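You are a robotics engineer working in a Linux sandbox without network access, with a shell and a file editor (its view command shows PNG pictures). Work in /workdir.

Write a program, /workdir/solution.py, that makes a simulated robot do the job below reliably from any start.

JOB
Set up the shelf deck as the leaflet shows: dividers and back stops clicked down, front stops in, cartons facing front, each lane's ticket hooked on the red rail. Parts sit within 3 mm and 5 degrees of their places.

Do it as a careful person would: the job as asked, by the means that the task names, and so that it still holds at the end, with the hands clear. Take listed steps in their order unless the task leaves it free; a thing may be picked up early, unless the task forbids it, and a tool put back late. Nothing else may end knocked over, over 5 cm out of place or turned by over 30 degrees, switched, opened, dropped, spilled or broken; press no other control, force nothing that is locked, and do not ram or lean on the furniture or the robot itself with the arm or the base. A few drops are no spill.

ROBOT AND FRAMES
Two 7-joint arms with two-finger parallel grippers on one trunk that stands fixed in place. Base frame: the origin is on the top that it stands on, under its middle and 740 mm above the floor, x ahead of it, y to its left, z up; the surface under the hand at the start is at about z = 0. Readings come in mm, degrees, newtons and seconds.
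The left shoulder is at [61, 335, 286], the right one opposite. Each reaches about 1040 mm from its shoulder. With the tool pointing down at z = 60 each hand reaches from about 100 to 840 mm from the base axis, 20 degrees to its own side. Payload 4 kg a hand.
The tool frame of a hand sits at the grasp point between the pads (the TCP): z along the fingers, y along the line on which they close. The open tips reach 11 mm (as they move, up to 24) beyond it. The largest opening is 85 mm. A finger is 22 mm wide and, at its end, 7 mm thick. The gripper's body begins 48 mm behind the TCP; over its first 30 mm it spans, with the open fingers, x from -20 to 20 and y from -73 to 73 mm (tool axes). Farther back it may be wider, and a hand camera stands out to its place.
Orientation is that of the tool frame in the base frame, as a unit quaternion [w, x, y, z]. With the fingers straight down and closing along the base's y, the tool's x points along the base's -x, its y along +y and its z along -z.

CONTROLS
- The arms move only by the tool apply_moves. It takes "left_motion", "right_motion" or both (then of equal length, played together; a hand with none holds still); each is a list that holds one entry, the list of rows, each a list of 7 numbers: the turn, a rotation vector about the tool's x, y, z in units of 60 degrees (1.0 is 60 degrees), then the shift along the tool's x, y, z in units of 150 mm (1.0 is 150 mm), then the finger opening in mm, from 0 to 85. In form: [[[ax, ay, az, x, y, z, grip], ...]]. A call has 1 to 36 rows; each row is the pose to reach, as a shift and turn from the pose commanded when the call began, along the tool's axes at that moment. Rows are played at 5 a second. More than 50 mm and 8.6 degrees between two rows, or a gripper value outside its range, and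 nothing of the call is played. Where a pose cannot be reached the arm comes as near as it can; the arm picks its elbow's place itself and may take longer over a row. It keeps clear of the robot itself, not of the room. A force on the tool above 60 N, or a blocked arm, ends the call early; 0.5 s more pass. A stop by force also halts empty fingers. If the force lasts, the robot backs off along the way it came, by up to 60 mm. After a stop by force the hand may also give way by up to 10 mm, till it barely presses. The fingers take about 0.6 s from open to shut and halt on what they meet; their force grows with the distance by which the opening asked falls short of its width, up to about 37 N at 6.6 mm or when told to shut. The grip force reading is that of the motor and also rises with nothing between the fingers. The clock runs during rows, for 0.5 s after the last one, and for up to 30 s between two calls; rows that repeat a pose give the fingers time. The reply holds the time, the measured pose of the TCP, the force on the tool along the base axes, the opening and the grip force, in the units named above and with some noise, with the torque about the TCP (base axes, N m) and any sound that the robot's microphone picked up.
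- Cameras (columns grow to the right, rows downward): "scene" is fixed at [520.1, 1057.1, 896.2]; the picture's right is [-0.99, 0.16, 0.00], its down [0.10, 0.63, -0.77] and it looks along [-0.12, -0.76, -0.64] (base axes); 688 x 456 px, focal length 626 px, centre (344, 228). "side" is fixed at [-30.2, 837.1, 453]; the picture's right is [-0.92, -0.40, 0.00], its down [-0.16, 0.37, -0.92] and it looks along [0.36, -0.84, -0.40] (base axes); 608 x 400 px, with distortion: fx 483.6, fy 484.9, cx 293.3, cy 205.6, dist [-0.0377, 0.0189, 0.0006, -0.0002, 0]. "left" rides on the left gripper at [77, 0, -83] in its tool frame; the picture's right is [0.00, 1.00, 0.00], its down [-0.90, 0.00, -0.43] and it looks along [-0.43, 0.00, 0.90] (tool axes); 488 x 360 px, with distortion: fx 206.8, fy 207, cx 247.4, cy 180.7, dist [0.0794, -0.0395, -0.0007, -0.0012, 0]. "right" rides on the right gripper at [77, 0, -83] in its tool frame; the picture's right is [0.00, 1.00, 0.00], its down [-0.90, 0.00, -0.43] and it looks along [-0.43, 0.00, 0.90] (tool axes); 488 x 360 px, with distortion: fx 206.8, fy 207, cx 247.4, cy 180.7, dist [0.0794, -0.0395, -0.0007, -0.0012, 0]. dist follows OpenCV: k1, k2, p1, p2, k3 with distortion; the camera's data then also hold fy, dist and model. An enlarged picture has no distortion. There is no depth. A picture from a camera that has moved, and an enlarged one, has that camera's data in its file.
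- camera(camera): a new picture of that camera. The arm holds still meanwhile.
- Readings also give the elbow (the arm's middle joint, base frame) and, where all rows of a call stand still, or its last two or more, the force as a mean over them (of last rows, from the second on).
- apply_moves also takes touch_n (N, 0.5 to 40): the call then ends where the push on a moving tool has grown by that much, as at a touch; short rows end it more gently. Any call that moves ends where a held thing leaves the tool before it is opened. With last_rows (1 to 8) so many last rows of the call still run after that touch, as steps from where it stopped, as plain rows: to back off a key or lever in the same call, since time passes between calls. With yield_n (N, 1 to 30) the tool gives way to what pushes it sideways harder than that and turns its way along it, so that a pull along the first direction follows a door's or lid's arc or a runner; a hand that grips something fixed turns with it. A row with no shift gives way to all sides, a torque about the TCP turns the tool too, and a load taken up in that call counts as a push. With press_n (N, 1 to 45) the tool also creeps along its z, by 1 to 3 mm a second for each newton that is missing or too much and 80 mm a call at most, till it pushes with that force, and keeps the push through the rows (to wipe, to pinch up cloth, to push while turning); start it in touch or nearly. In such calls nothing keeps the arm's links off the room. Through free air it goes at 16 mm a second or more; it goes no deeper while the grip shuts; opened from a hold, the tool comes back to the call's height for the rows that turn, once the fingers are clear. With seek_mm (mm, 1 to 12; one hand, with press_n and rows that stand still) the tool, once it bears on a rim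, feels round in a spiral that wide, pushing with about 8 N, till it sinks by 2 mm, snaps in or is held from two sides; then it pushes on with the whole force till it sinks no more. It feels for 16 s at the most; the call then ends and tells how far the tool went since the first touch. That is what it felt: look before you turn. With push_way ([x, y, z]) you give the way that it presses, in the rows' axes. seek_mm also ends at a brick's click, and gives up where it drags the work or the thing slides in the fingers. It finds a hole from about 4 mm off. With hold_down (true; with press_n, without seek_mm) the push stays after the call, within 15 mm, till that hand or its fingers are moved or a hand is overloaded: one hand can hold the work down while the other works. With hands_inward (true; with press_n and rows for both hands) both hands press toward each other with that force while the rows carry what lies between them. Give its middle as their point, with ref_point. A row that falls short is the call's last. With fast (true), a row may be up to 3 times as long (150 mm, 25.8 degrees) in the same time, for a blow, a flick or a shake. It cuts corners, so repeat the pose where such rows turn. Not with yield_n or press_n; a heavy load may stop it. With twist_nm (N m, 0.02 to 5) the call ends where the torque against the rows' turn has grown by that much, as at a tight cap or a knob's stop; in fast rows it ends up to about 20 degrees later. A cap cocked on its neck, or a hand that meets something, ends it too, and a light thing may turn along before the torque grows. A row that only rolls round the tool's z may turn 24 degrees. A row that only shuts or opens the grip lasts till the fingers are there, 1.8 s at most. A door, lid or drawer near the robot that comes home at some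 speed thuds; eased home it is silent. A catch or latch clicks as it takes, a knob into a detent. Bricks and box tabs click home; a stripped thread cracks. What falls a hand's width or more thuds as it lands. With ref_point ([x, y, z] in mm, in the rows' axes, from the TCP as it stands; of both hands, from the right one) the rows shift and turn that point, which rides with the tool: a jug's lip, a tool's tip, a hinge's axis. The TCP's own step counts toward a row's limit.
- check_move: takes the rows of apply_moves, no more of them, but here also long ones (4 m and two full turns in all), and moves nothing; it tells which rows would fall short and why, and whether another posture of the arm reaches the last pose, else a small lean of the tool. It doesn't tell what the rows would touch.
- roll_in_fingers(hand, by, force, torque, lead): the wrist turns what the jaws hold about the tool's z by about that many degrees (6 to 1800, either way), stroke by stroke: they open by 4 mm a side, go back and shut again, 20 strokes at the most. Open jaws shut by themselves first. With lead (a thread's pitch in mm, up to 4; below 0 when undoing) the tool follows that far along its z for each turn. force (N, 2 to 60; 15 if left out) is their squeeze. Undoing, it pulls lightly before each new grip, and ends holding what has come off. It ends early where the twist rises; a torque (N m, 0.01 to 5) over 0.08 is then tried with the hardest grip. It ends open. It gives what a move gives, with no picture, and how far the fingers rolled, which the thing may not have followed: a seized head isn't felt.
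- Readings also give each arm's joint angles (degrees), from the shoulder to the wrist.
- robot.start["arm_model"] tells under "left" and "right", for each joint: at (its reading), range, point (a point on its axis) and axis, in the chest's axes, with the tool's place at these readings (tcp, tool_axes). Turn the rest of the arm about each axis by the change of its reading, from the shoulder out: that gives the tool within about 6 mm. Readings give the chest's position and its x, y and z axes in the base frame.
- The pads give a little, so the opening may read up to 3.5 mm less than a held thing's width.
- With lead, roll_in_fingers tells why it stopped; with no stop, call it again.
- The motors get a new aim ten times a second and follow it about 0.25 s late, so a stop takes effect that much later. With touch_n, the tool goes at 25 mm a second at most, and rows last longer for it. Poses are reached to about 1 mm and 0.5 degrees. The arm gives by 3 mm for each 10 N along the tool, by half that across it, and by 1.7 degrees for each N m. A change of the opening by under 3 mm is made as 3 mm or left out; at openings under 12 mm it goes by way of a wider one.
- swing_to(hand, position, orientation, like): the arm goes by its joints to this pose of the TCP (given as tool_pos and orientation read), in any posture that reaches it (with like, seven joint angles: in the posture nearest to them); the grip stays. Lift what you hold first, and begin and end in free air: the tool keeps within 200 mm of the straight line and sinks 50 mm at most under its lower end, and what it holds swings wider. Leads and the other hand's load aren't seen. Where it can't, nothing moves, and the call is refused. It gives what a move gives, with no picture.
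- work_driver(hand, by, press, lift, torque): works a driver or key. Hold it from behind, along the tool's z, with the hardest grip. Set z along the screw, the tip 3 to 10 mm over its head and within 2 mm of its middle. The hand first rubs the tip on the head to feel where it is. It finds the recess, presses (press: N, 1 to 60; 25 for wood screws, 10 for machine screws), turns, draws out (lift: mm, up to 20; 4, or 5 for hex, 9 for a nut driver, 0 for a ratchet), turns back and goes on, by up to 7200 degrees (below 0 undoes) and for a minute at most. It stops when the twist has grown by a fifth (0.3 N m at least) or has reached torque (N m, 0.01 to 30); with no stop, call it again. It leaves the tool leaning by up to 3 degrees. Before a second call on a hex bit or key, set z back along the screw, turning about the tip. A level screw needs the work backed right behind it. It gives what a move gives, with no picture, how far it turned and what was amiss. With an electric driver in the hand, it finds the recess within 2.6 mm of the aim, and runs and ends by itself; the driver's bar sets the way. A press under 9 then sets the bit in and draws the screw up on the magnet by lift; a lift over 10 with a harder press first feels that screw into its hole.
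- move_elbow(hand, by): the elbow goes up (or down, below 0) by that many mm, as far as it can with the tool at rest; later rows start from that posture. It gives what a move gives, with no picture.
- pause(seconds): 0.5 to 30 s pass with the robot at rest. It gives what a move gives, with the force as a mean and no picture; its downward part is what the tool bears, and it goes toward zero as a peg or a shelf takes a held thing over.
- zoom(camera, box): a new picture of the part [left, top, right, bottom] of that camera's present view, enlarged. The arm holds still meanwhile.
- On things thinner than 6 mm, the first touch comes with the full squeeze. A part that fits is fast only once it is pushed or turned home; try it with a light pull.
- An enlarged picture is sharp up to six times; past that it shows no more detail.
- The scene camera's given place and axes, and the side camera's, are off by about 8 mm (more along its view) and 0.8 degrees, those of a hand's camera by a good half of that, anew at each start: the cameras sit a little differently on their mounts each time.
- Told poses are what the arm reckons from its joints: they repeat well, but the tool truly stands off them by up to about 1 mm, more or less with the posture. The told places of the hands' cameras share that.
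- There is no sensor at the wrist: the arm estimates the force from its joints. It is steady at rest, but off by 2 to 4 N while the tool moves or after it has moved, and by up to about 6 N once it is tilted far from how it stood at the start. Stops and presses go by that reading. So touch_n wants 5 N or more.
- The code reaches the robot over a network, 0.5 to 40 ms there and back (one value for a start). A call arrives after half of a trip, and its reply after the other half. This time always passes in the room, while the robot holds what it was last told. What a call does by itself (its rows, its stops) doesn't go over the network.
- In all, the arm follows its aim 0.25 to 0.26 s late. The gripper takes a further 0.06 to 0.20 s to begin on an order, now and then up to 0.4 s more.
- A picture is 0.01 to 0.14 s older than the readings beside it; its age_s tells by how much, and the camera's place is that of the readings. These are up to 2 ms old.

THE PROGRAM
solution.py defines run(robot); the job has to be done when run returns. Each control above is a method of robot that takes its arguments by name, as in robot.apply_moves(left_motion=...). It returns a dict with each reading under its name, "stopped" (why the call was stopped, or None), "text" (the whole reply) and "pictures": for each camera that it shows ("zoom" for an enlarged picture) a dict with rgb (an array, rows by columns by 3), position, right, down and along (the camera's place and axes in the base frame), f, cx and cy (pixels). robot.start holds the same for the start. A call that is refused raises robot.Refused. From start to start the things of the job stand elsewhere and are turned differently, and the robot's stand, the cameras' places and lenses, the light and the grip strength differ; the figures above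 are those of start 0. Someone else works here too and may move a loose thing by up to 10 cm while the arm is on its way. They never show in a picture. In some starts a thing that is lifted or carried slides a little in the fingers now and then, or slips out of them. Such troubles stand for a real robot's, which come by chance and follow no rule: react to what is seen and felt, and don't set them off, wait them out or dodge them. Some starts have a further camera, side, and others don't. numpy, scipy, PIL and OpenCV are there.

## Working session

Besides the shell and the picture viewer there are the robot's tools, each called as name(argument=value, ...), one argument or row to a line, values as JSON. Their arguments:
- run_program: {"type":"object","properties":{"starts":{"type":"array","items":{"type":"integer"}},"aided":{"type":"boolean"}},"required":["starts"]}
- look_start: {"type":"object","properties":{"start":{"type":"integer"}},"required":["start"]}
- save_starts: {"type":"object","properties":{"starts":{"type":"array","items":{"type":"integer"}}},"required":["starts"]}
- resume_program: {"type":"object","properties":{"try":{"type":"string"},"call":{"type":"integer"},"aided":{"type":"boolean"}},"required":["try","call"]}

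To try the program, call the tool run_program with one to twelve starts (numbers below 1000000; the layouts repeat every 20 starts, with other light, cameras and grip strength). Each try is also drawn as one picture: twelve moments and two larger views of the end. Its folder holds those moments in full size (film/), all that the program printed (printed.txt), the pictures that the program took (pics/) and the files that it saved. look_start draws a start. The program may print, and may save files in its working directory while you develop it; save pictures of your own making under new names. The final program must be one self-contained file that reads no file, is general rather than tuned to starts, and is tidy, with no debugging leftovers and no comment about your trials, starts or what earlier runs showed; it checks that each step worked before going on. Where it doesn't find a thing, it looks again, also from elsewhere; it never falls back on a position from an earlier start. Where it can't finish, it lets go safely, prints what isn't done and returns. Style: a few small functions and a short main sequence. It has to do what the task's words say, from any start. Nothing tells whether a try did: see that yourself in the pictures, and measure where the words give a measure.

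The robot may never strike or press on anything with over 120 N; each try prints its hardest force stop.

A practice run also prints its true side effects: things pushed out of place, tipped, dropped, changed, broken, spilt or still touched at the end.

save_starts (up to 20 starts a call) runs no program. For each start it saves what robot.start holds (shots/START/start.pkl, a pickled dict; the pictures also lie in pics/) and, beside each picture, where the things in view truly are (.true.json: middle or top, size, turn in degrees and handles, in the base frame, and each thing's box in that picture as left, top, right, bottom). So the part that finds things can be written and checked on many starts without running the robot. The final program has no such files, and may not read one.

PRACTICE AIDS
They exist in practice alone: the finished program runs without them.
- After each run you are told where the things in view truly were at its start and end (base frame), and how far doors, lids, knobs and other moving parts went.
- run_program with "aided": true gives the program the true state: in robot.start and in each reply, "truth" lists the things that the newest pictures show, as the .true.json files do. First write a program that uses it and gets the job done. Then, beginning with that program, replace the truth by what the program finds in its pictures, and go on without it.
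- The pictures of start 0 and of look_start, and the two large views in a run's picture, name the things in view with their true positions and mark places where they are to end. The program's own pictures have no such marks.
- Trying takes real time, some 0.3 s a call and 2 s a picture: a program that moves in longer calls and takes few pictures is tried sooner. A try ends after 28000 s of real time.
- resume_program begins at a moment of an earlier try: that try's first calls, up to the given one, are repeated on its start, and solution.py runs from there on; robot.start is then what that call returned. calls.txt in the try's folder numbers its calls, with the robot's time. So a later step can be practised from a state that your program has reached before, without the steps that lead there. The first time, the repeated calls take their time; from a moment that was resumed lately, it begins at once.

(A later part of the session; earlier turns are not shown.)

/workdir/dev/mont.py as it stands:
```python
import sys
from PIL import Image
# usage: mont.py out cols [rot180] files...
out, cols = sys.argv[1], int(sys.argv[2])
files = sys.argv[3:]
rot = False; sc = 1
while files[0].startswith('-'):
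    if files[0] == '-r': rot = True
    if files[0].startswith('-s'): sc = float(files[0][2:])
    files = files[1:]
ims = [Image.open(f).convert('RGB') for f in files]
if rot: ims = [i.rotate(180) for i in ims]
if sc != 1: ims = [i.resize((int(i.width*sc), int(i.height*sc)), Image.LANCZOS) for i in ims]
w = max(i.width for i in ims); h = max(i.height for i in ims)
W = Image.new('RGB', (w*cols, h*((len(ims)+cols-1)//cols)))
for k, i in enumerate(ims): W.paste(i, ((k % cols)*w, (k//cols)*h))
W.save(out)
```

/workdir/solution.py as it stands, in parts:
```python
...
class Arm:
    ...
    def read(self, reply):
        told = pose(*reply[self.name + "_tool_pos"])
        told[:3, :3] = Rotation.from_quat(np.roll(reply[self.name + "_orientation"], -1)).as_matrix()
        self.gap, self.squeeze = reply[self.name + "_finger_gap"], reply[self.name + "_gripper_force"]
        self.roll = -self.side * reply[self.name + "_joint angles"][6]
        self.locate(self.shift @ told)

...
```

View /tmp/a.png

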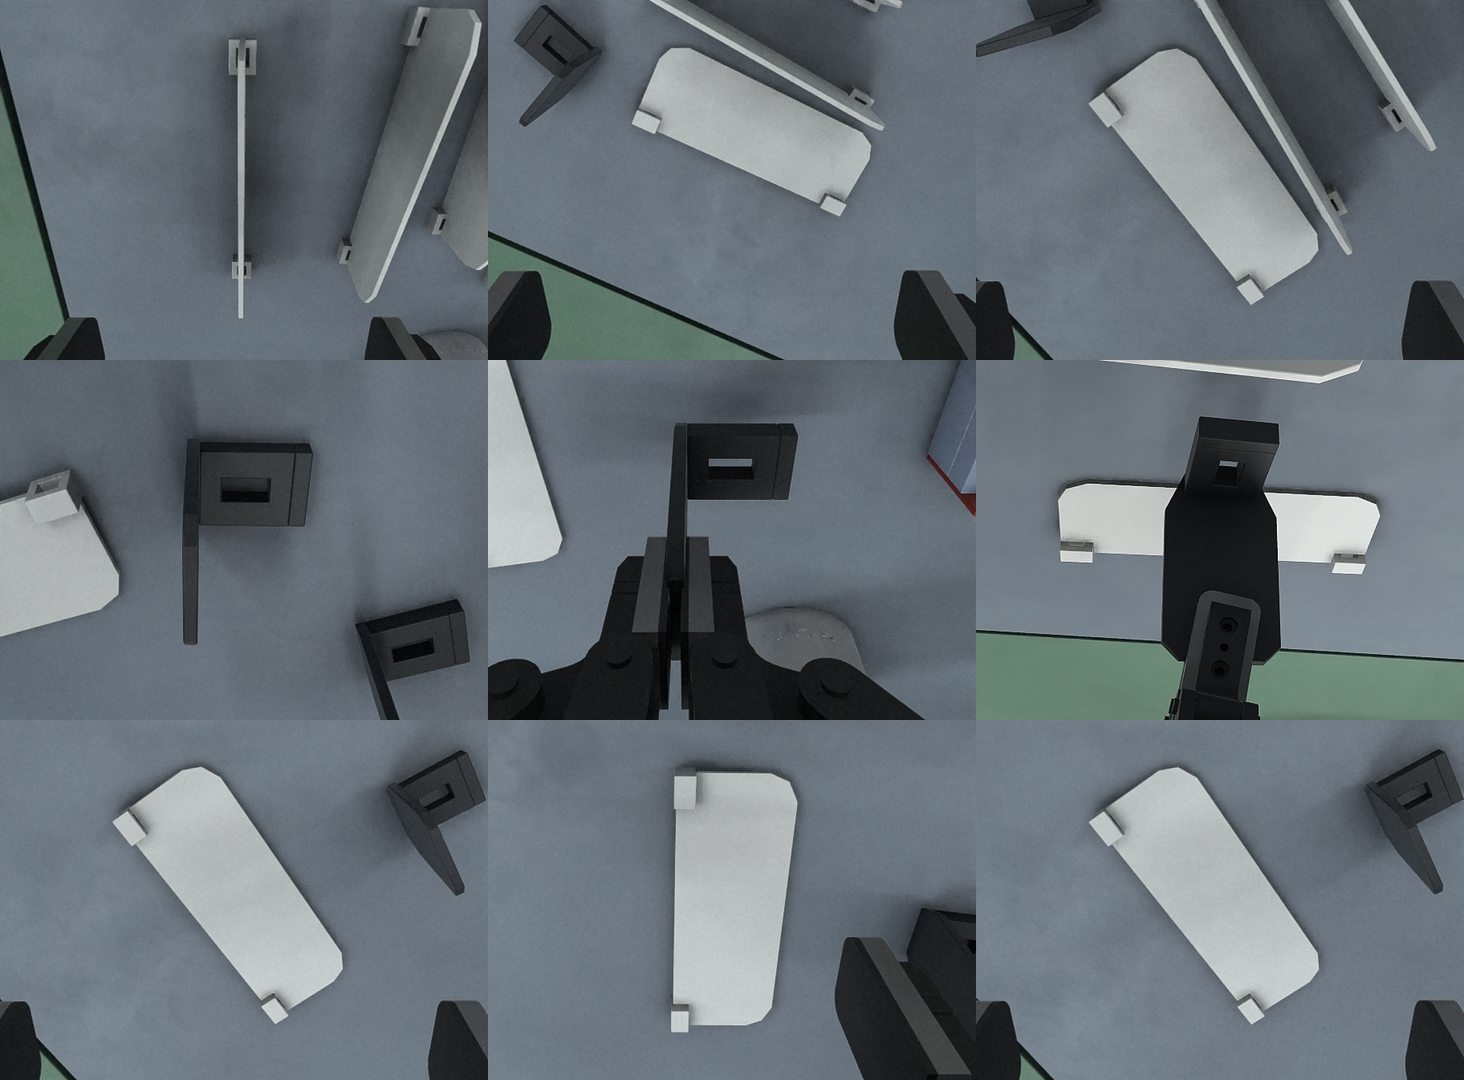

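View /tmp/b.png

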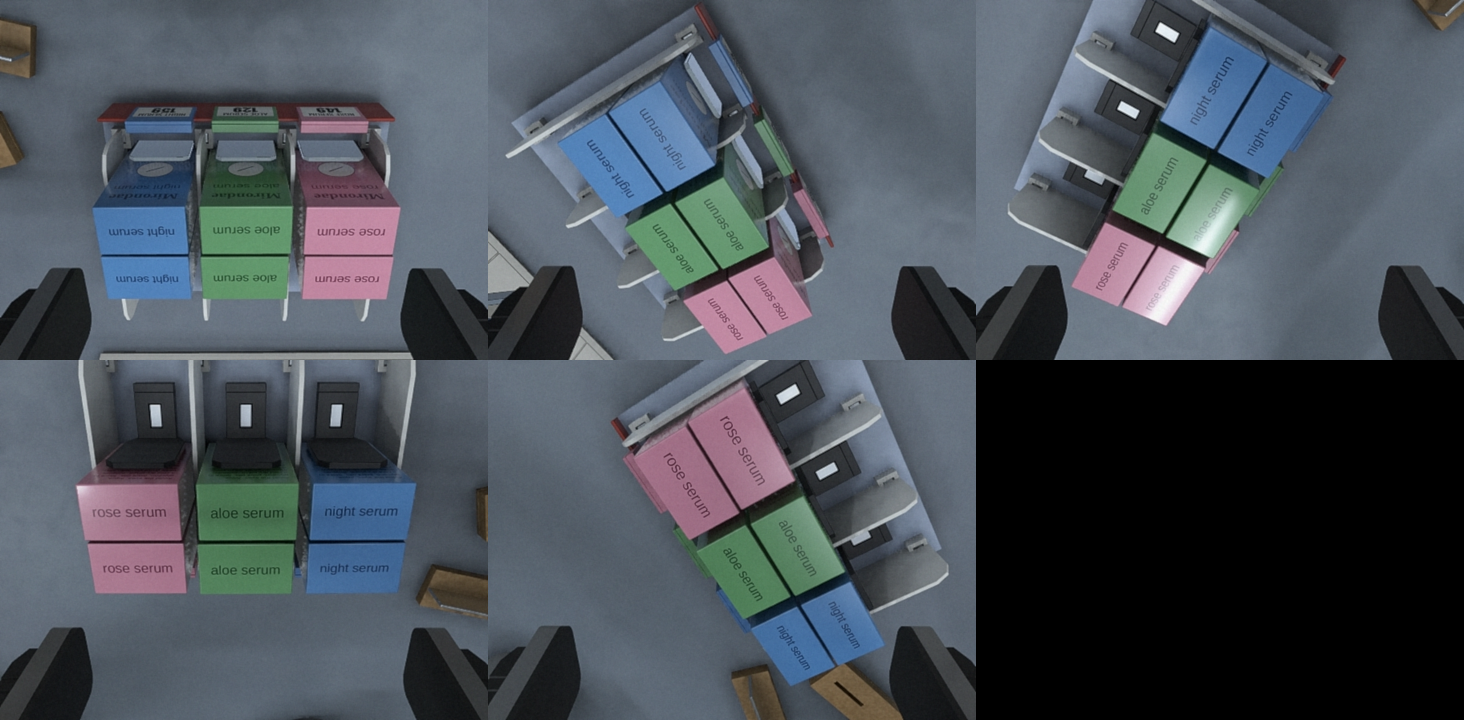

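```bash
cd /workdir; r=runs/040_start; f(){ echo $r$1/pics/$2_zoom.png $r$1/pics/$3_zoom.png; }; python3 dev/mont.py /tmp/c.png 4 -s0.75 $(f 112 739 809) $(f 112 814 869) $(f 114 1197 1259) $(f 114 1455 1514) $(f 115 499 559) $(f 117 493 555) $(f 117 827 892) $(f 121 508 566) $(f 123 506 570) $(f 123 602 666) $(f 123 681 748)
```

```text
(no output)
```

View /tmp/c.png

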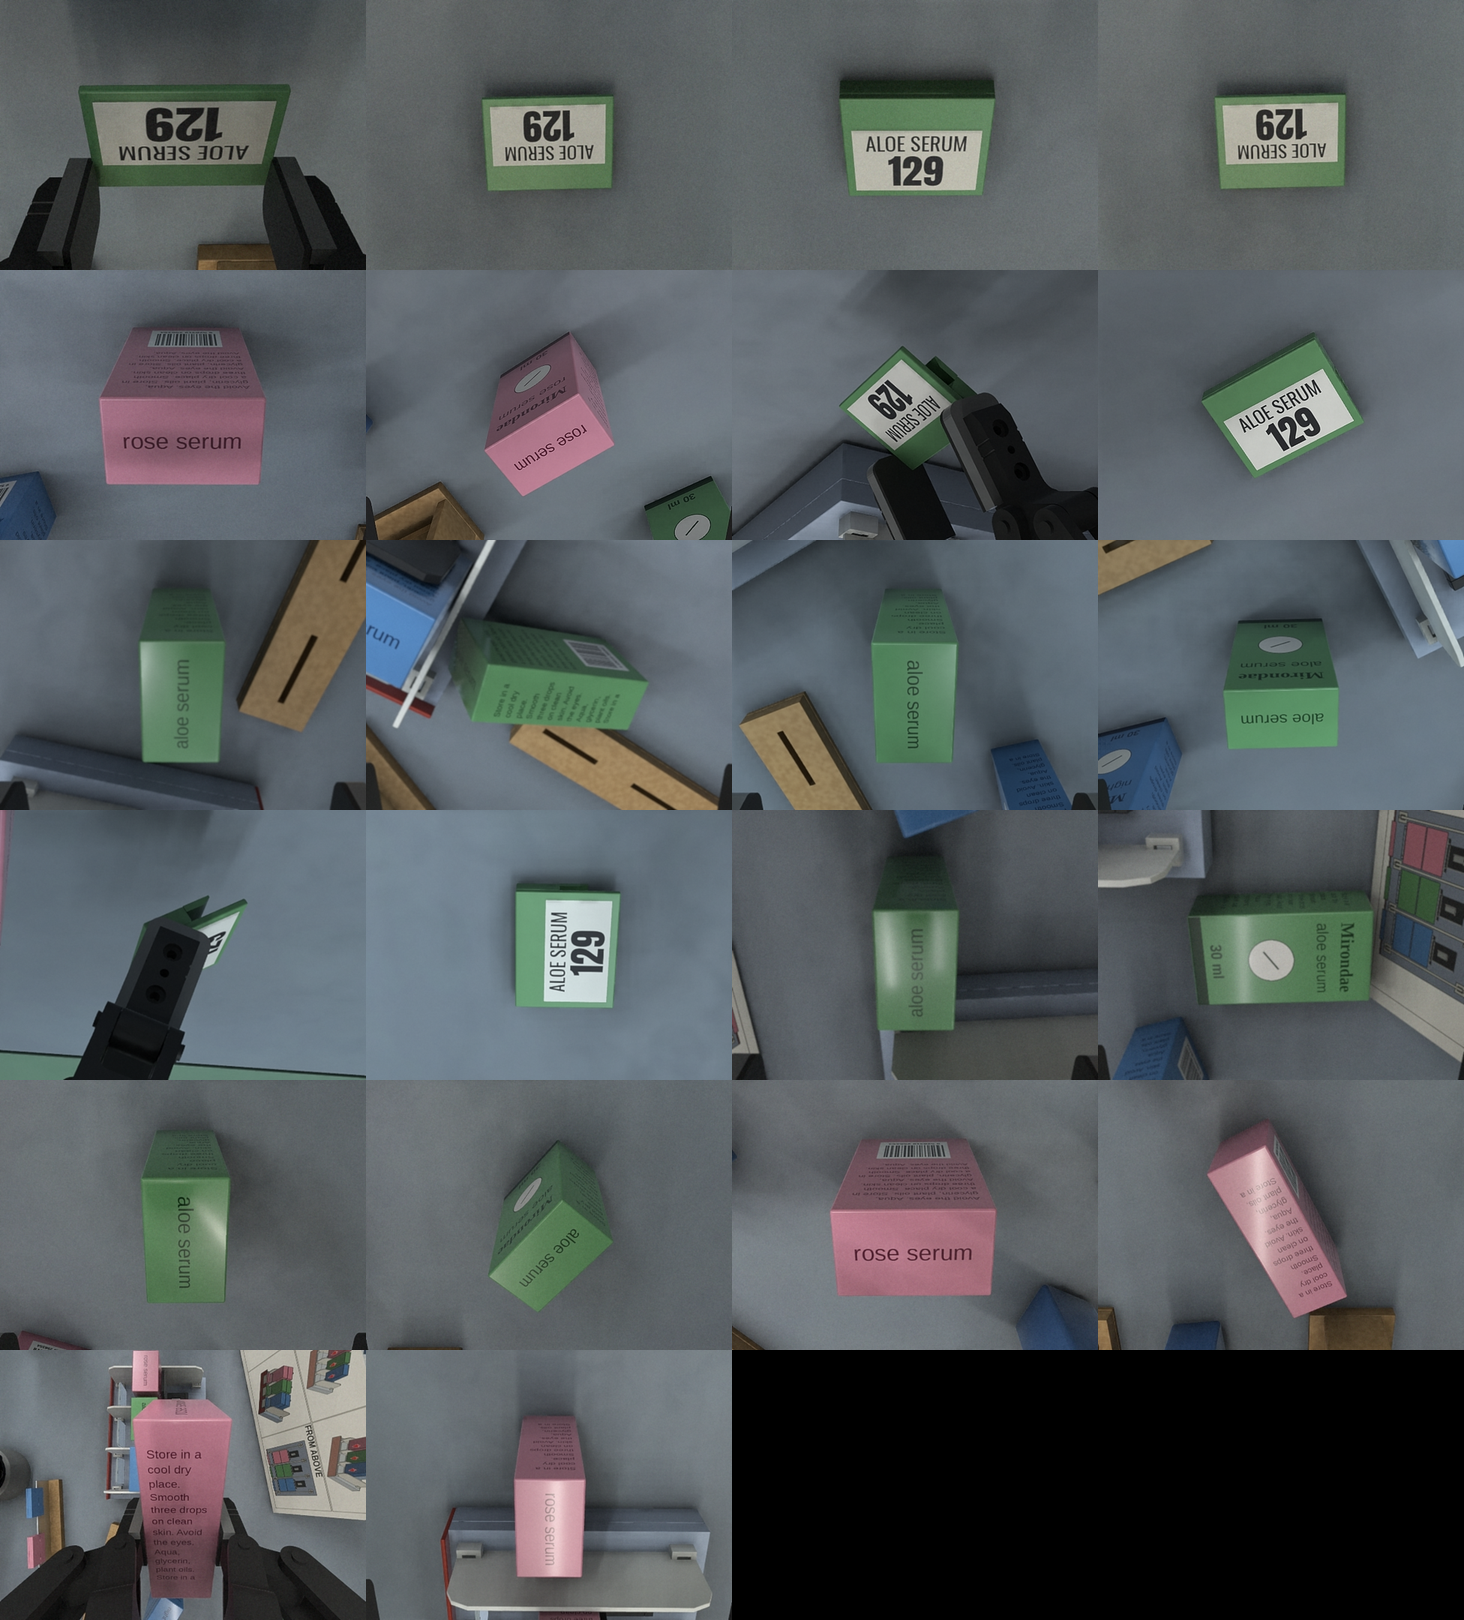

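```bash
cd /workdir && cmp solution.py dev/final_040.py && echo "identical to the last run build" && python3 -c "import ast;ast.parse(open('solution.py').read());print('parses')" && wc -l solution.py && (grep -nE "open\(|np\.load|pickle|imread|imwrite|truth|\.save\(" solution.py || echo "no file access, no truth") && ls
```

```text
identical to the last run build
parses
1979 solution.py
1873:def still_open(scene, job):
1933:        elif still_open(scene, job):
1934:            bring(scene, *still_open(scene, job)[0])
1953:            troubles[len(still_open(scene, job))] += 5 if isinstance(trouble, Stumped) else 1
1976:        left = [" ".join(filter(None, (step.colour, step.kind.name))) for step in still_open(scene, job)]
dev
pics
runs
shots
solution.py
start0
view
```

View /tmp/c.png

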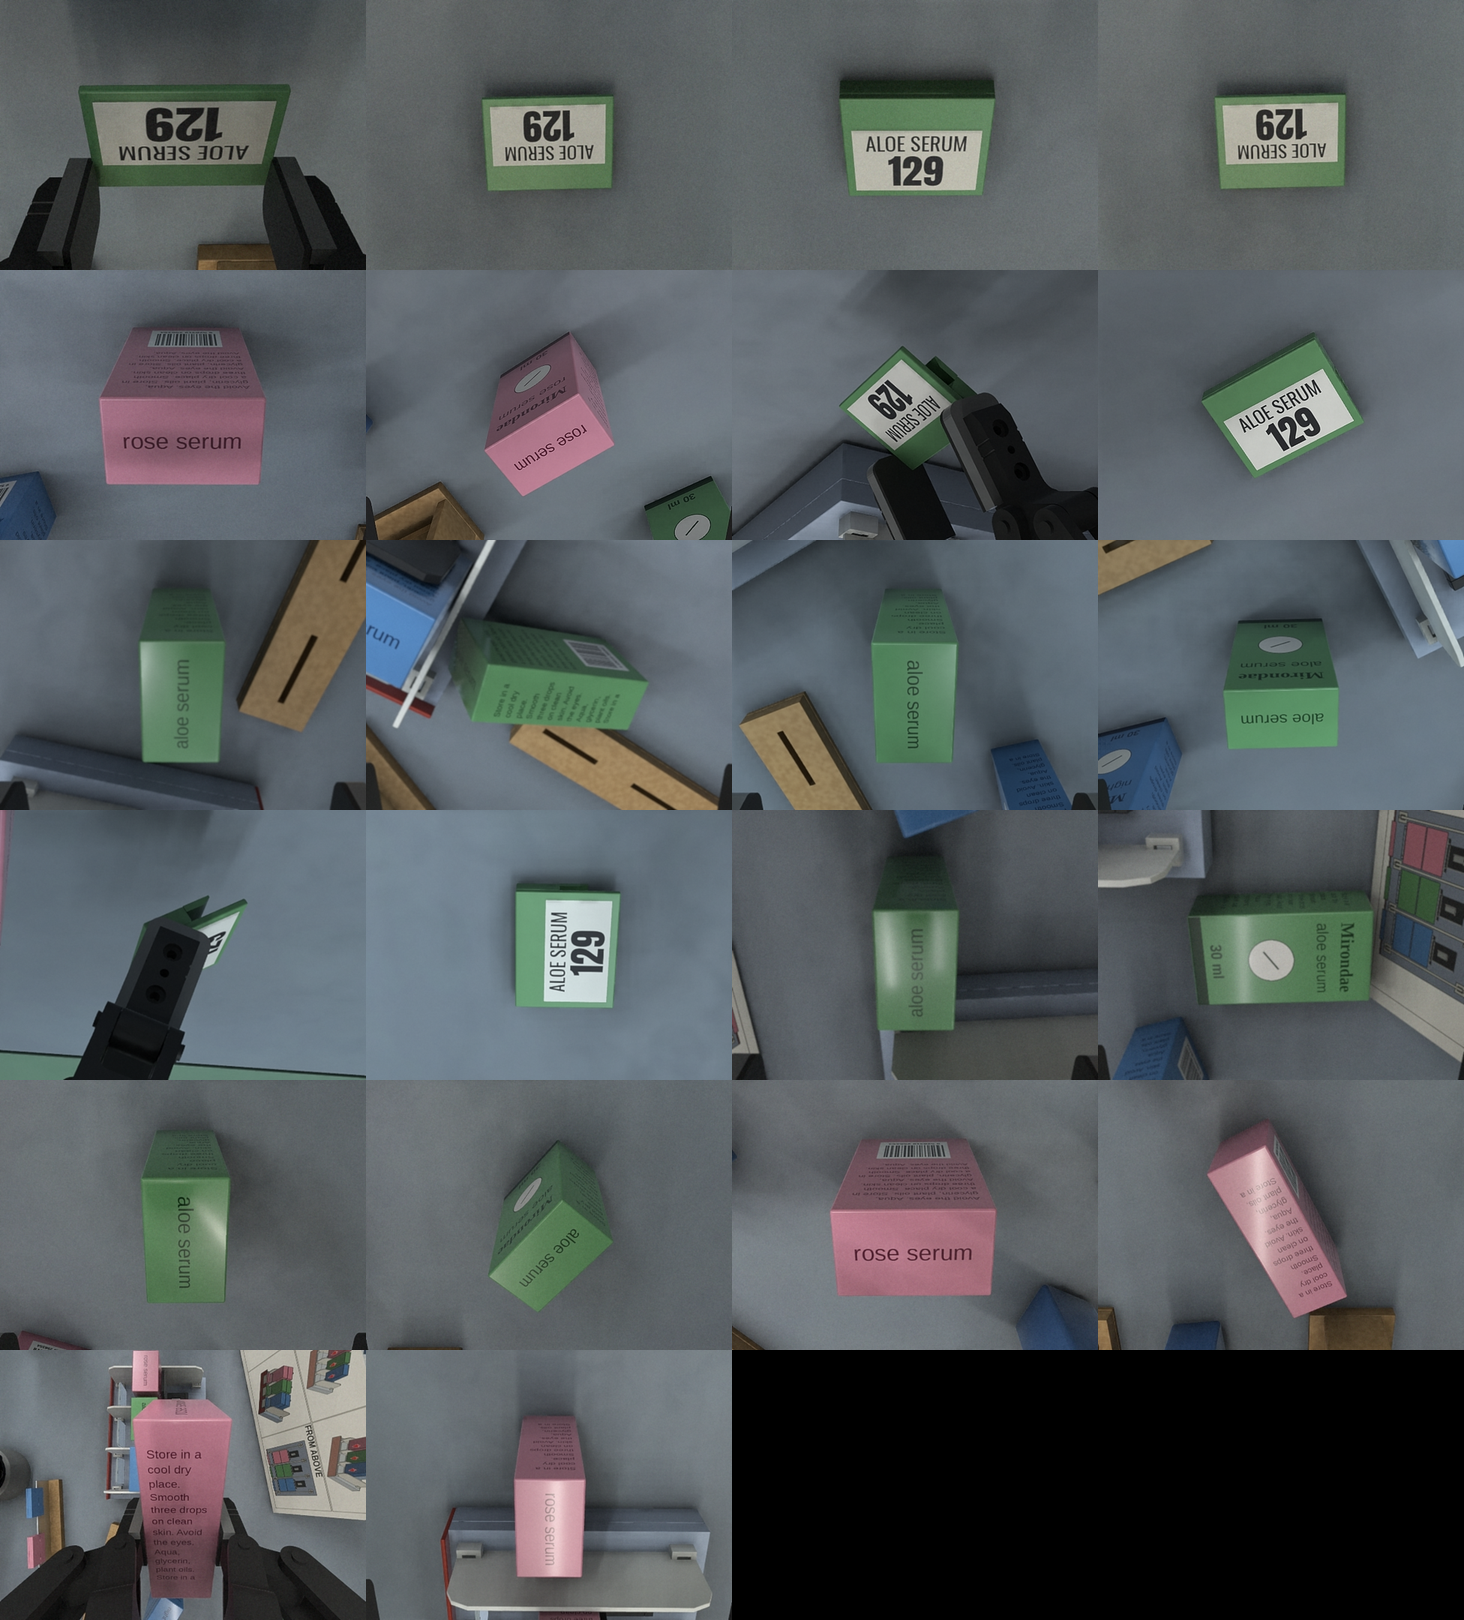

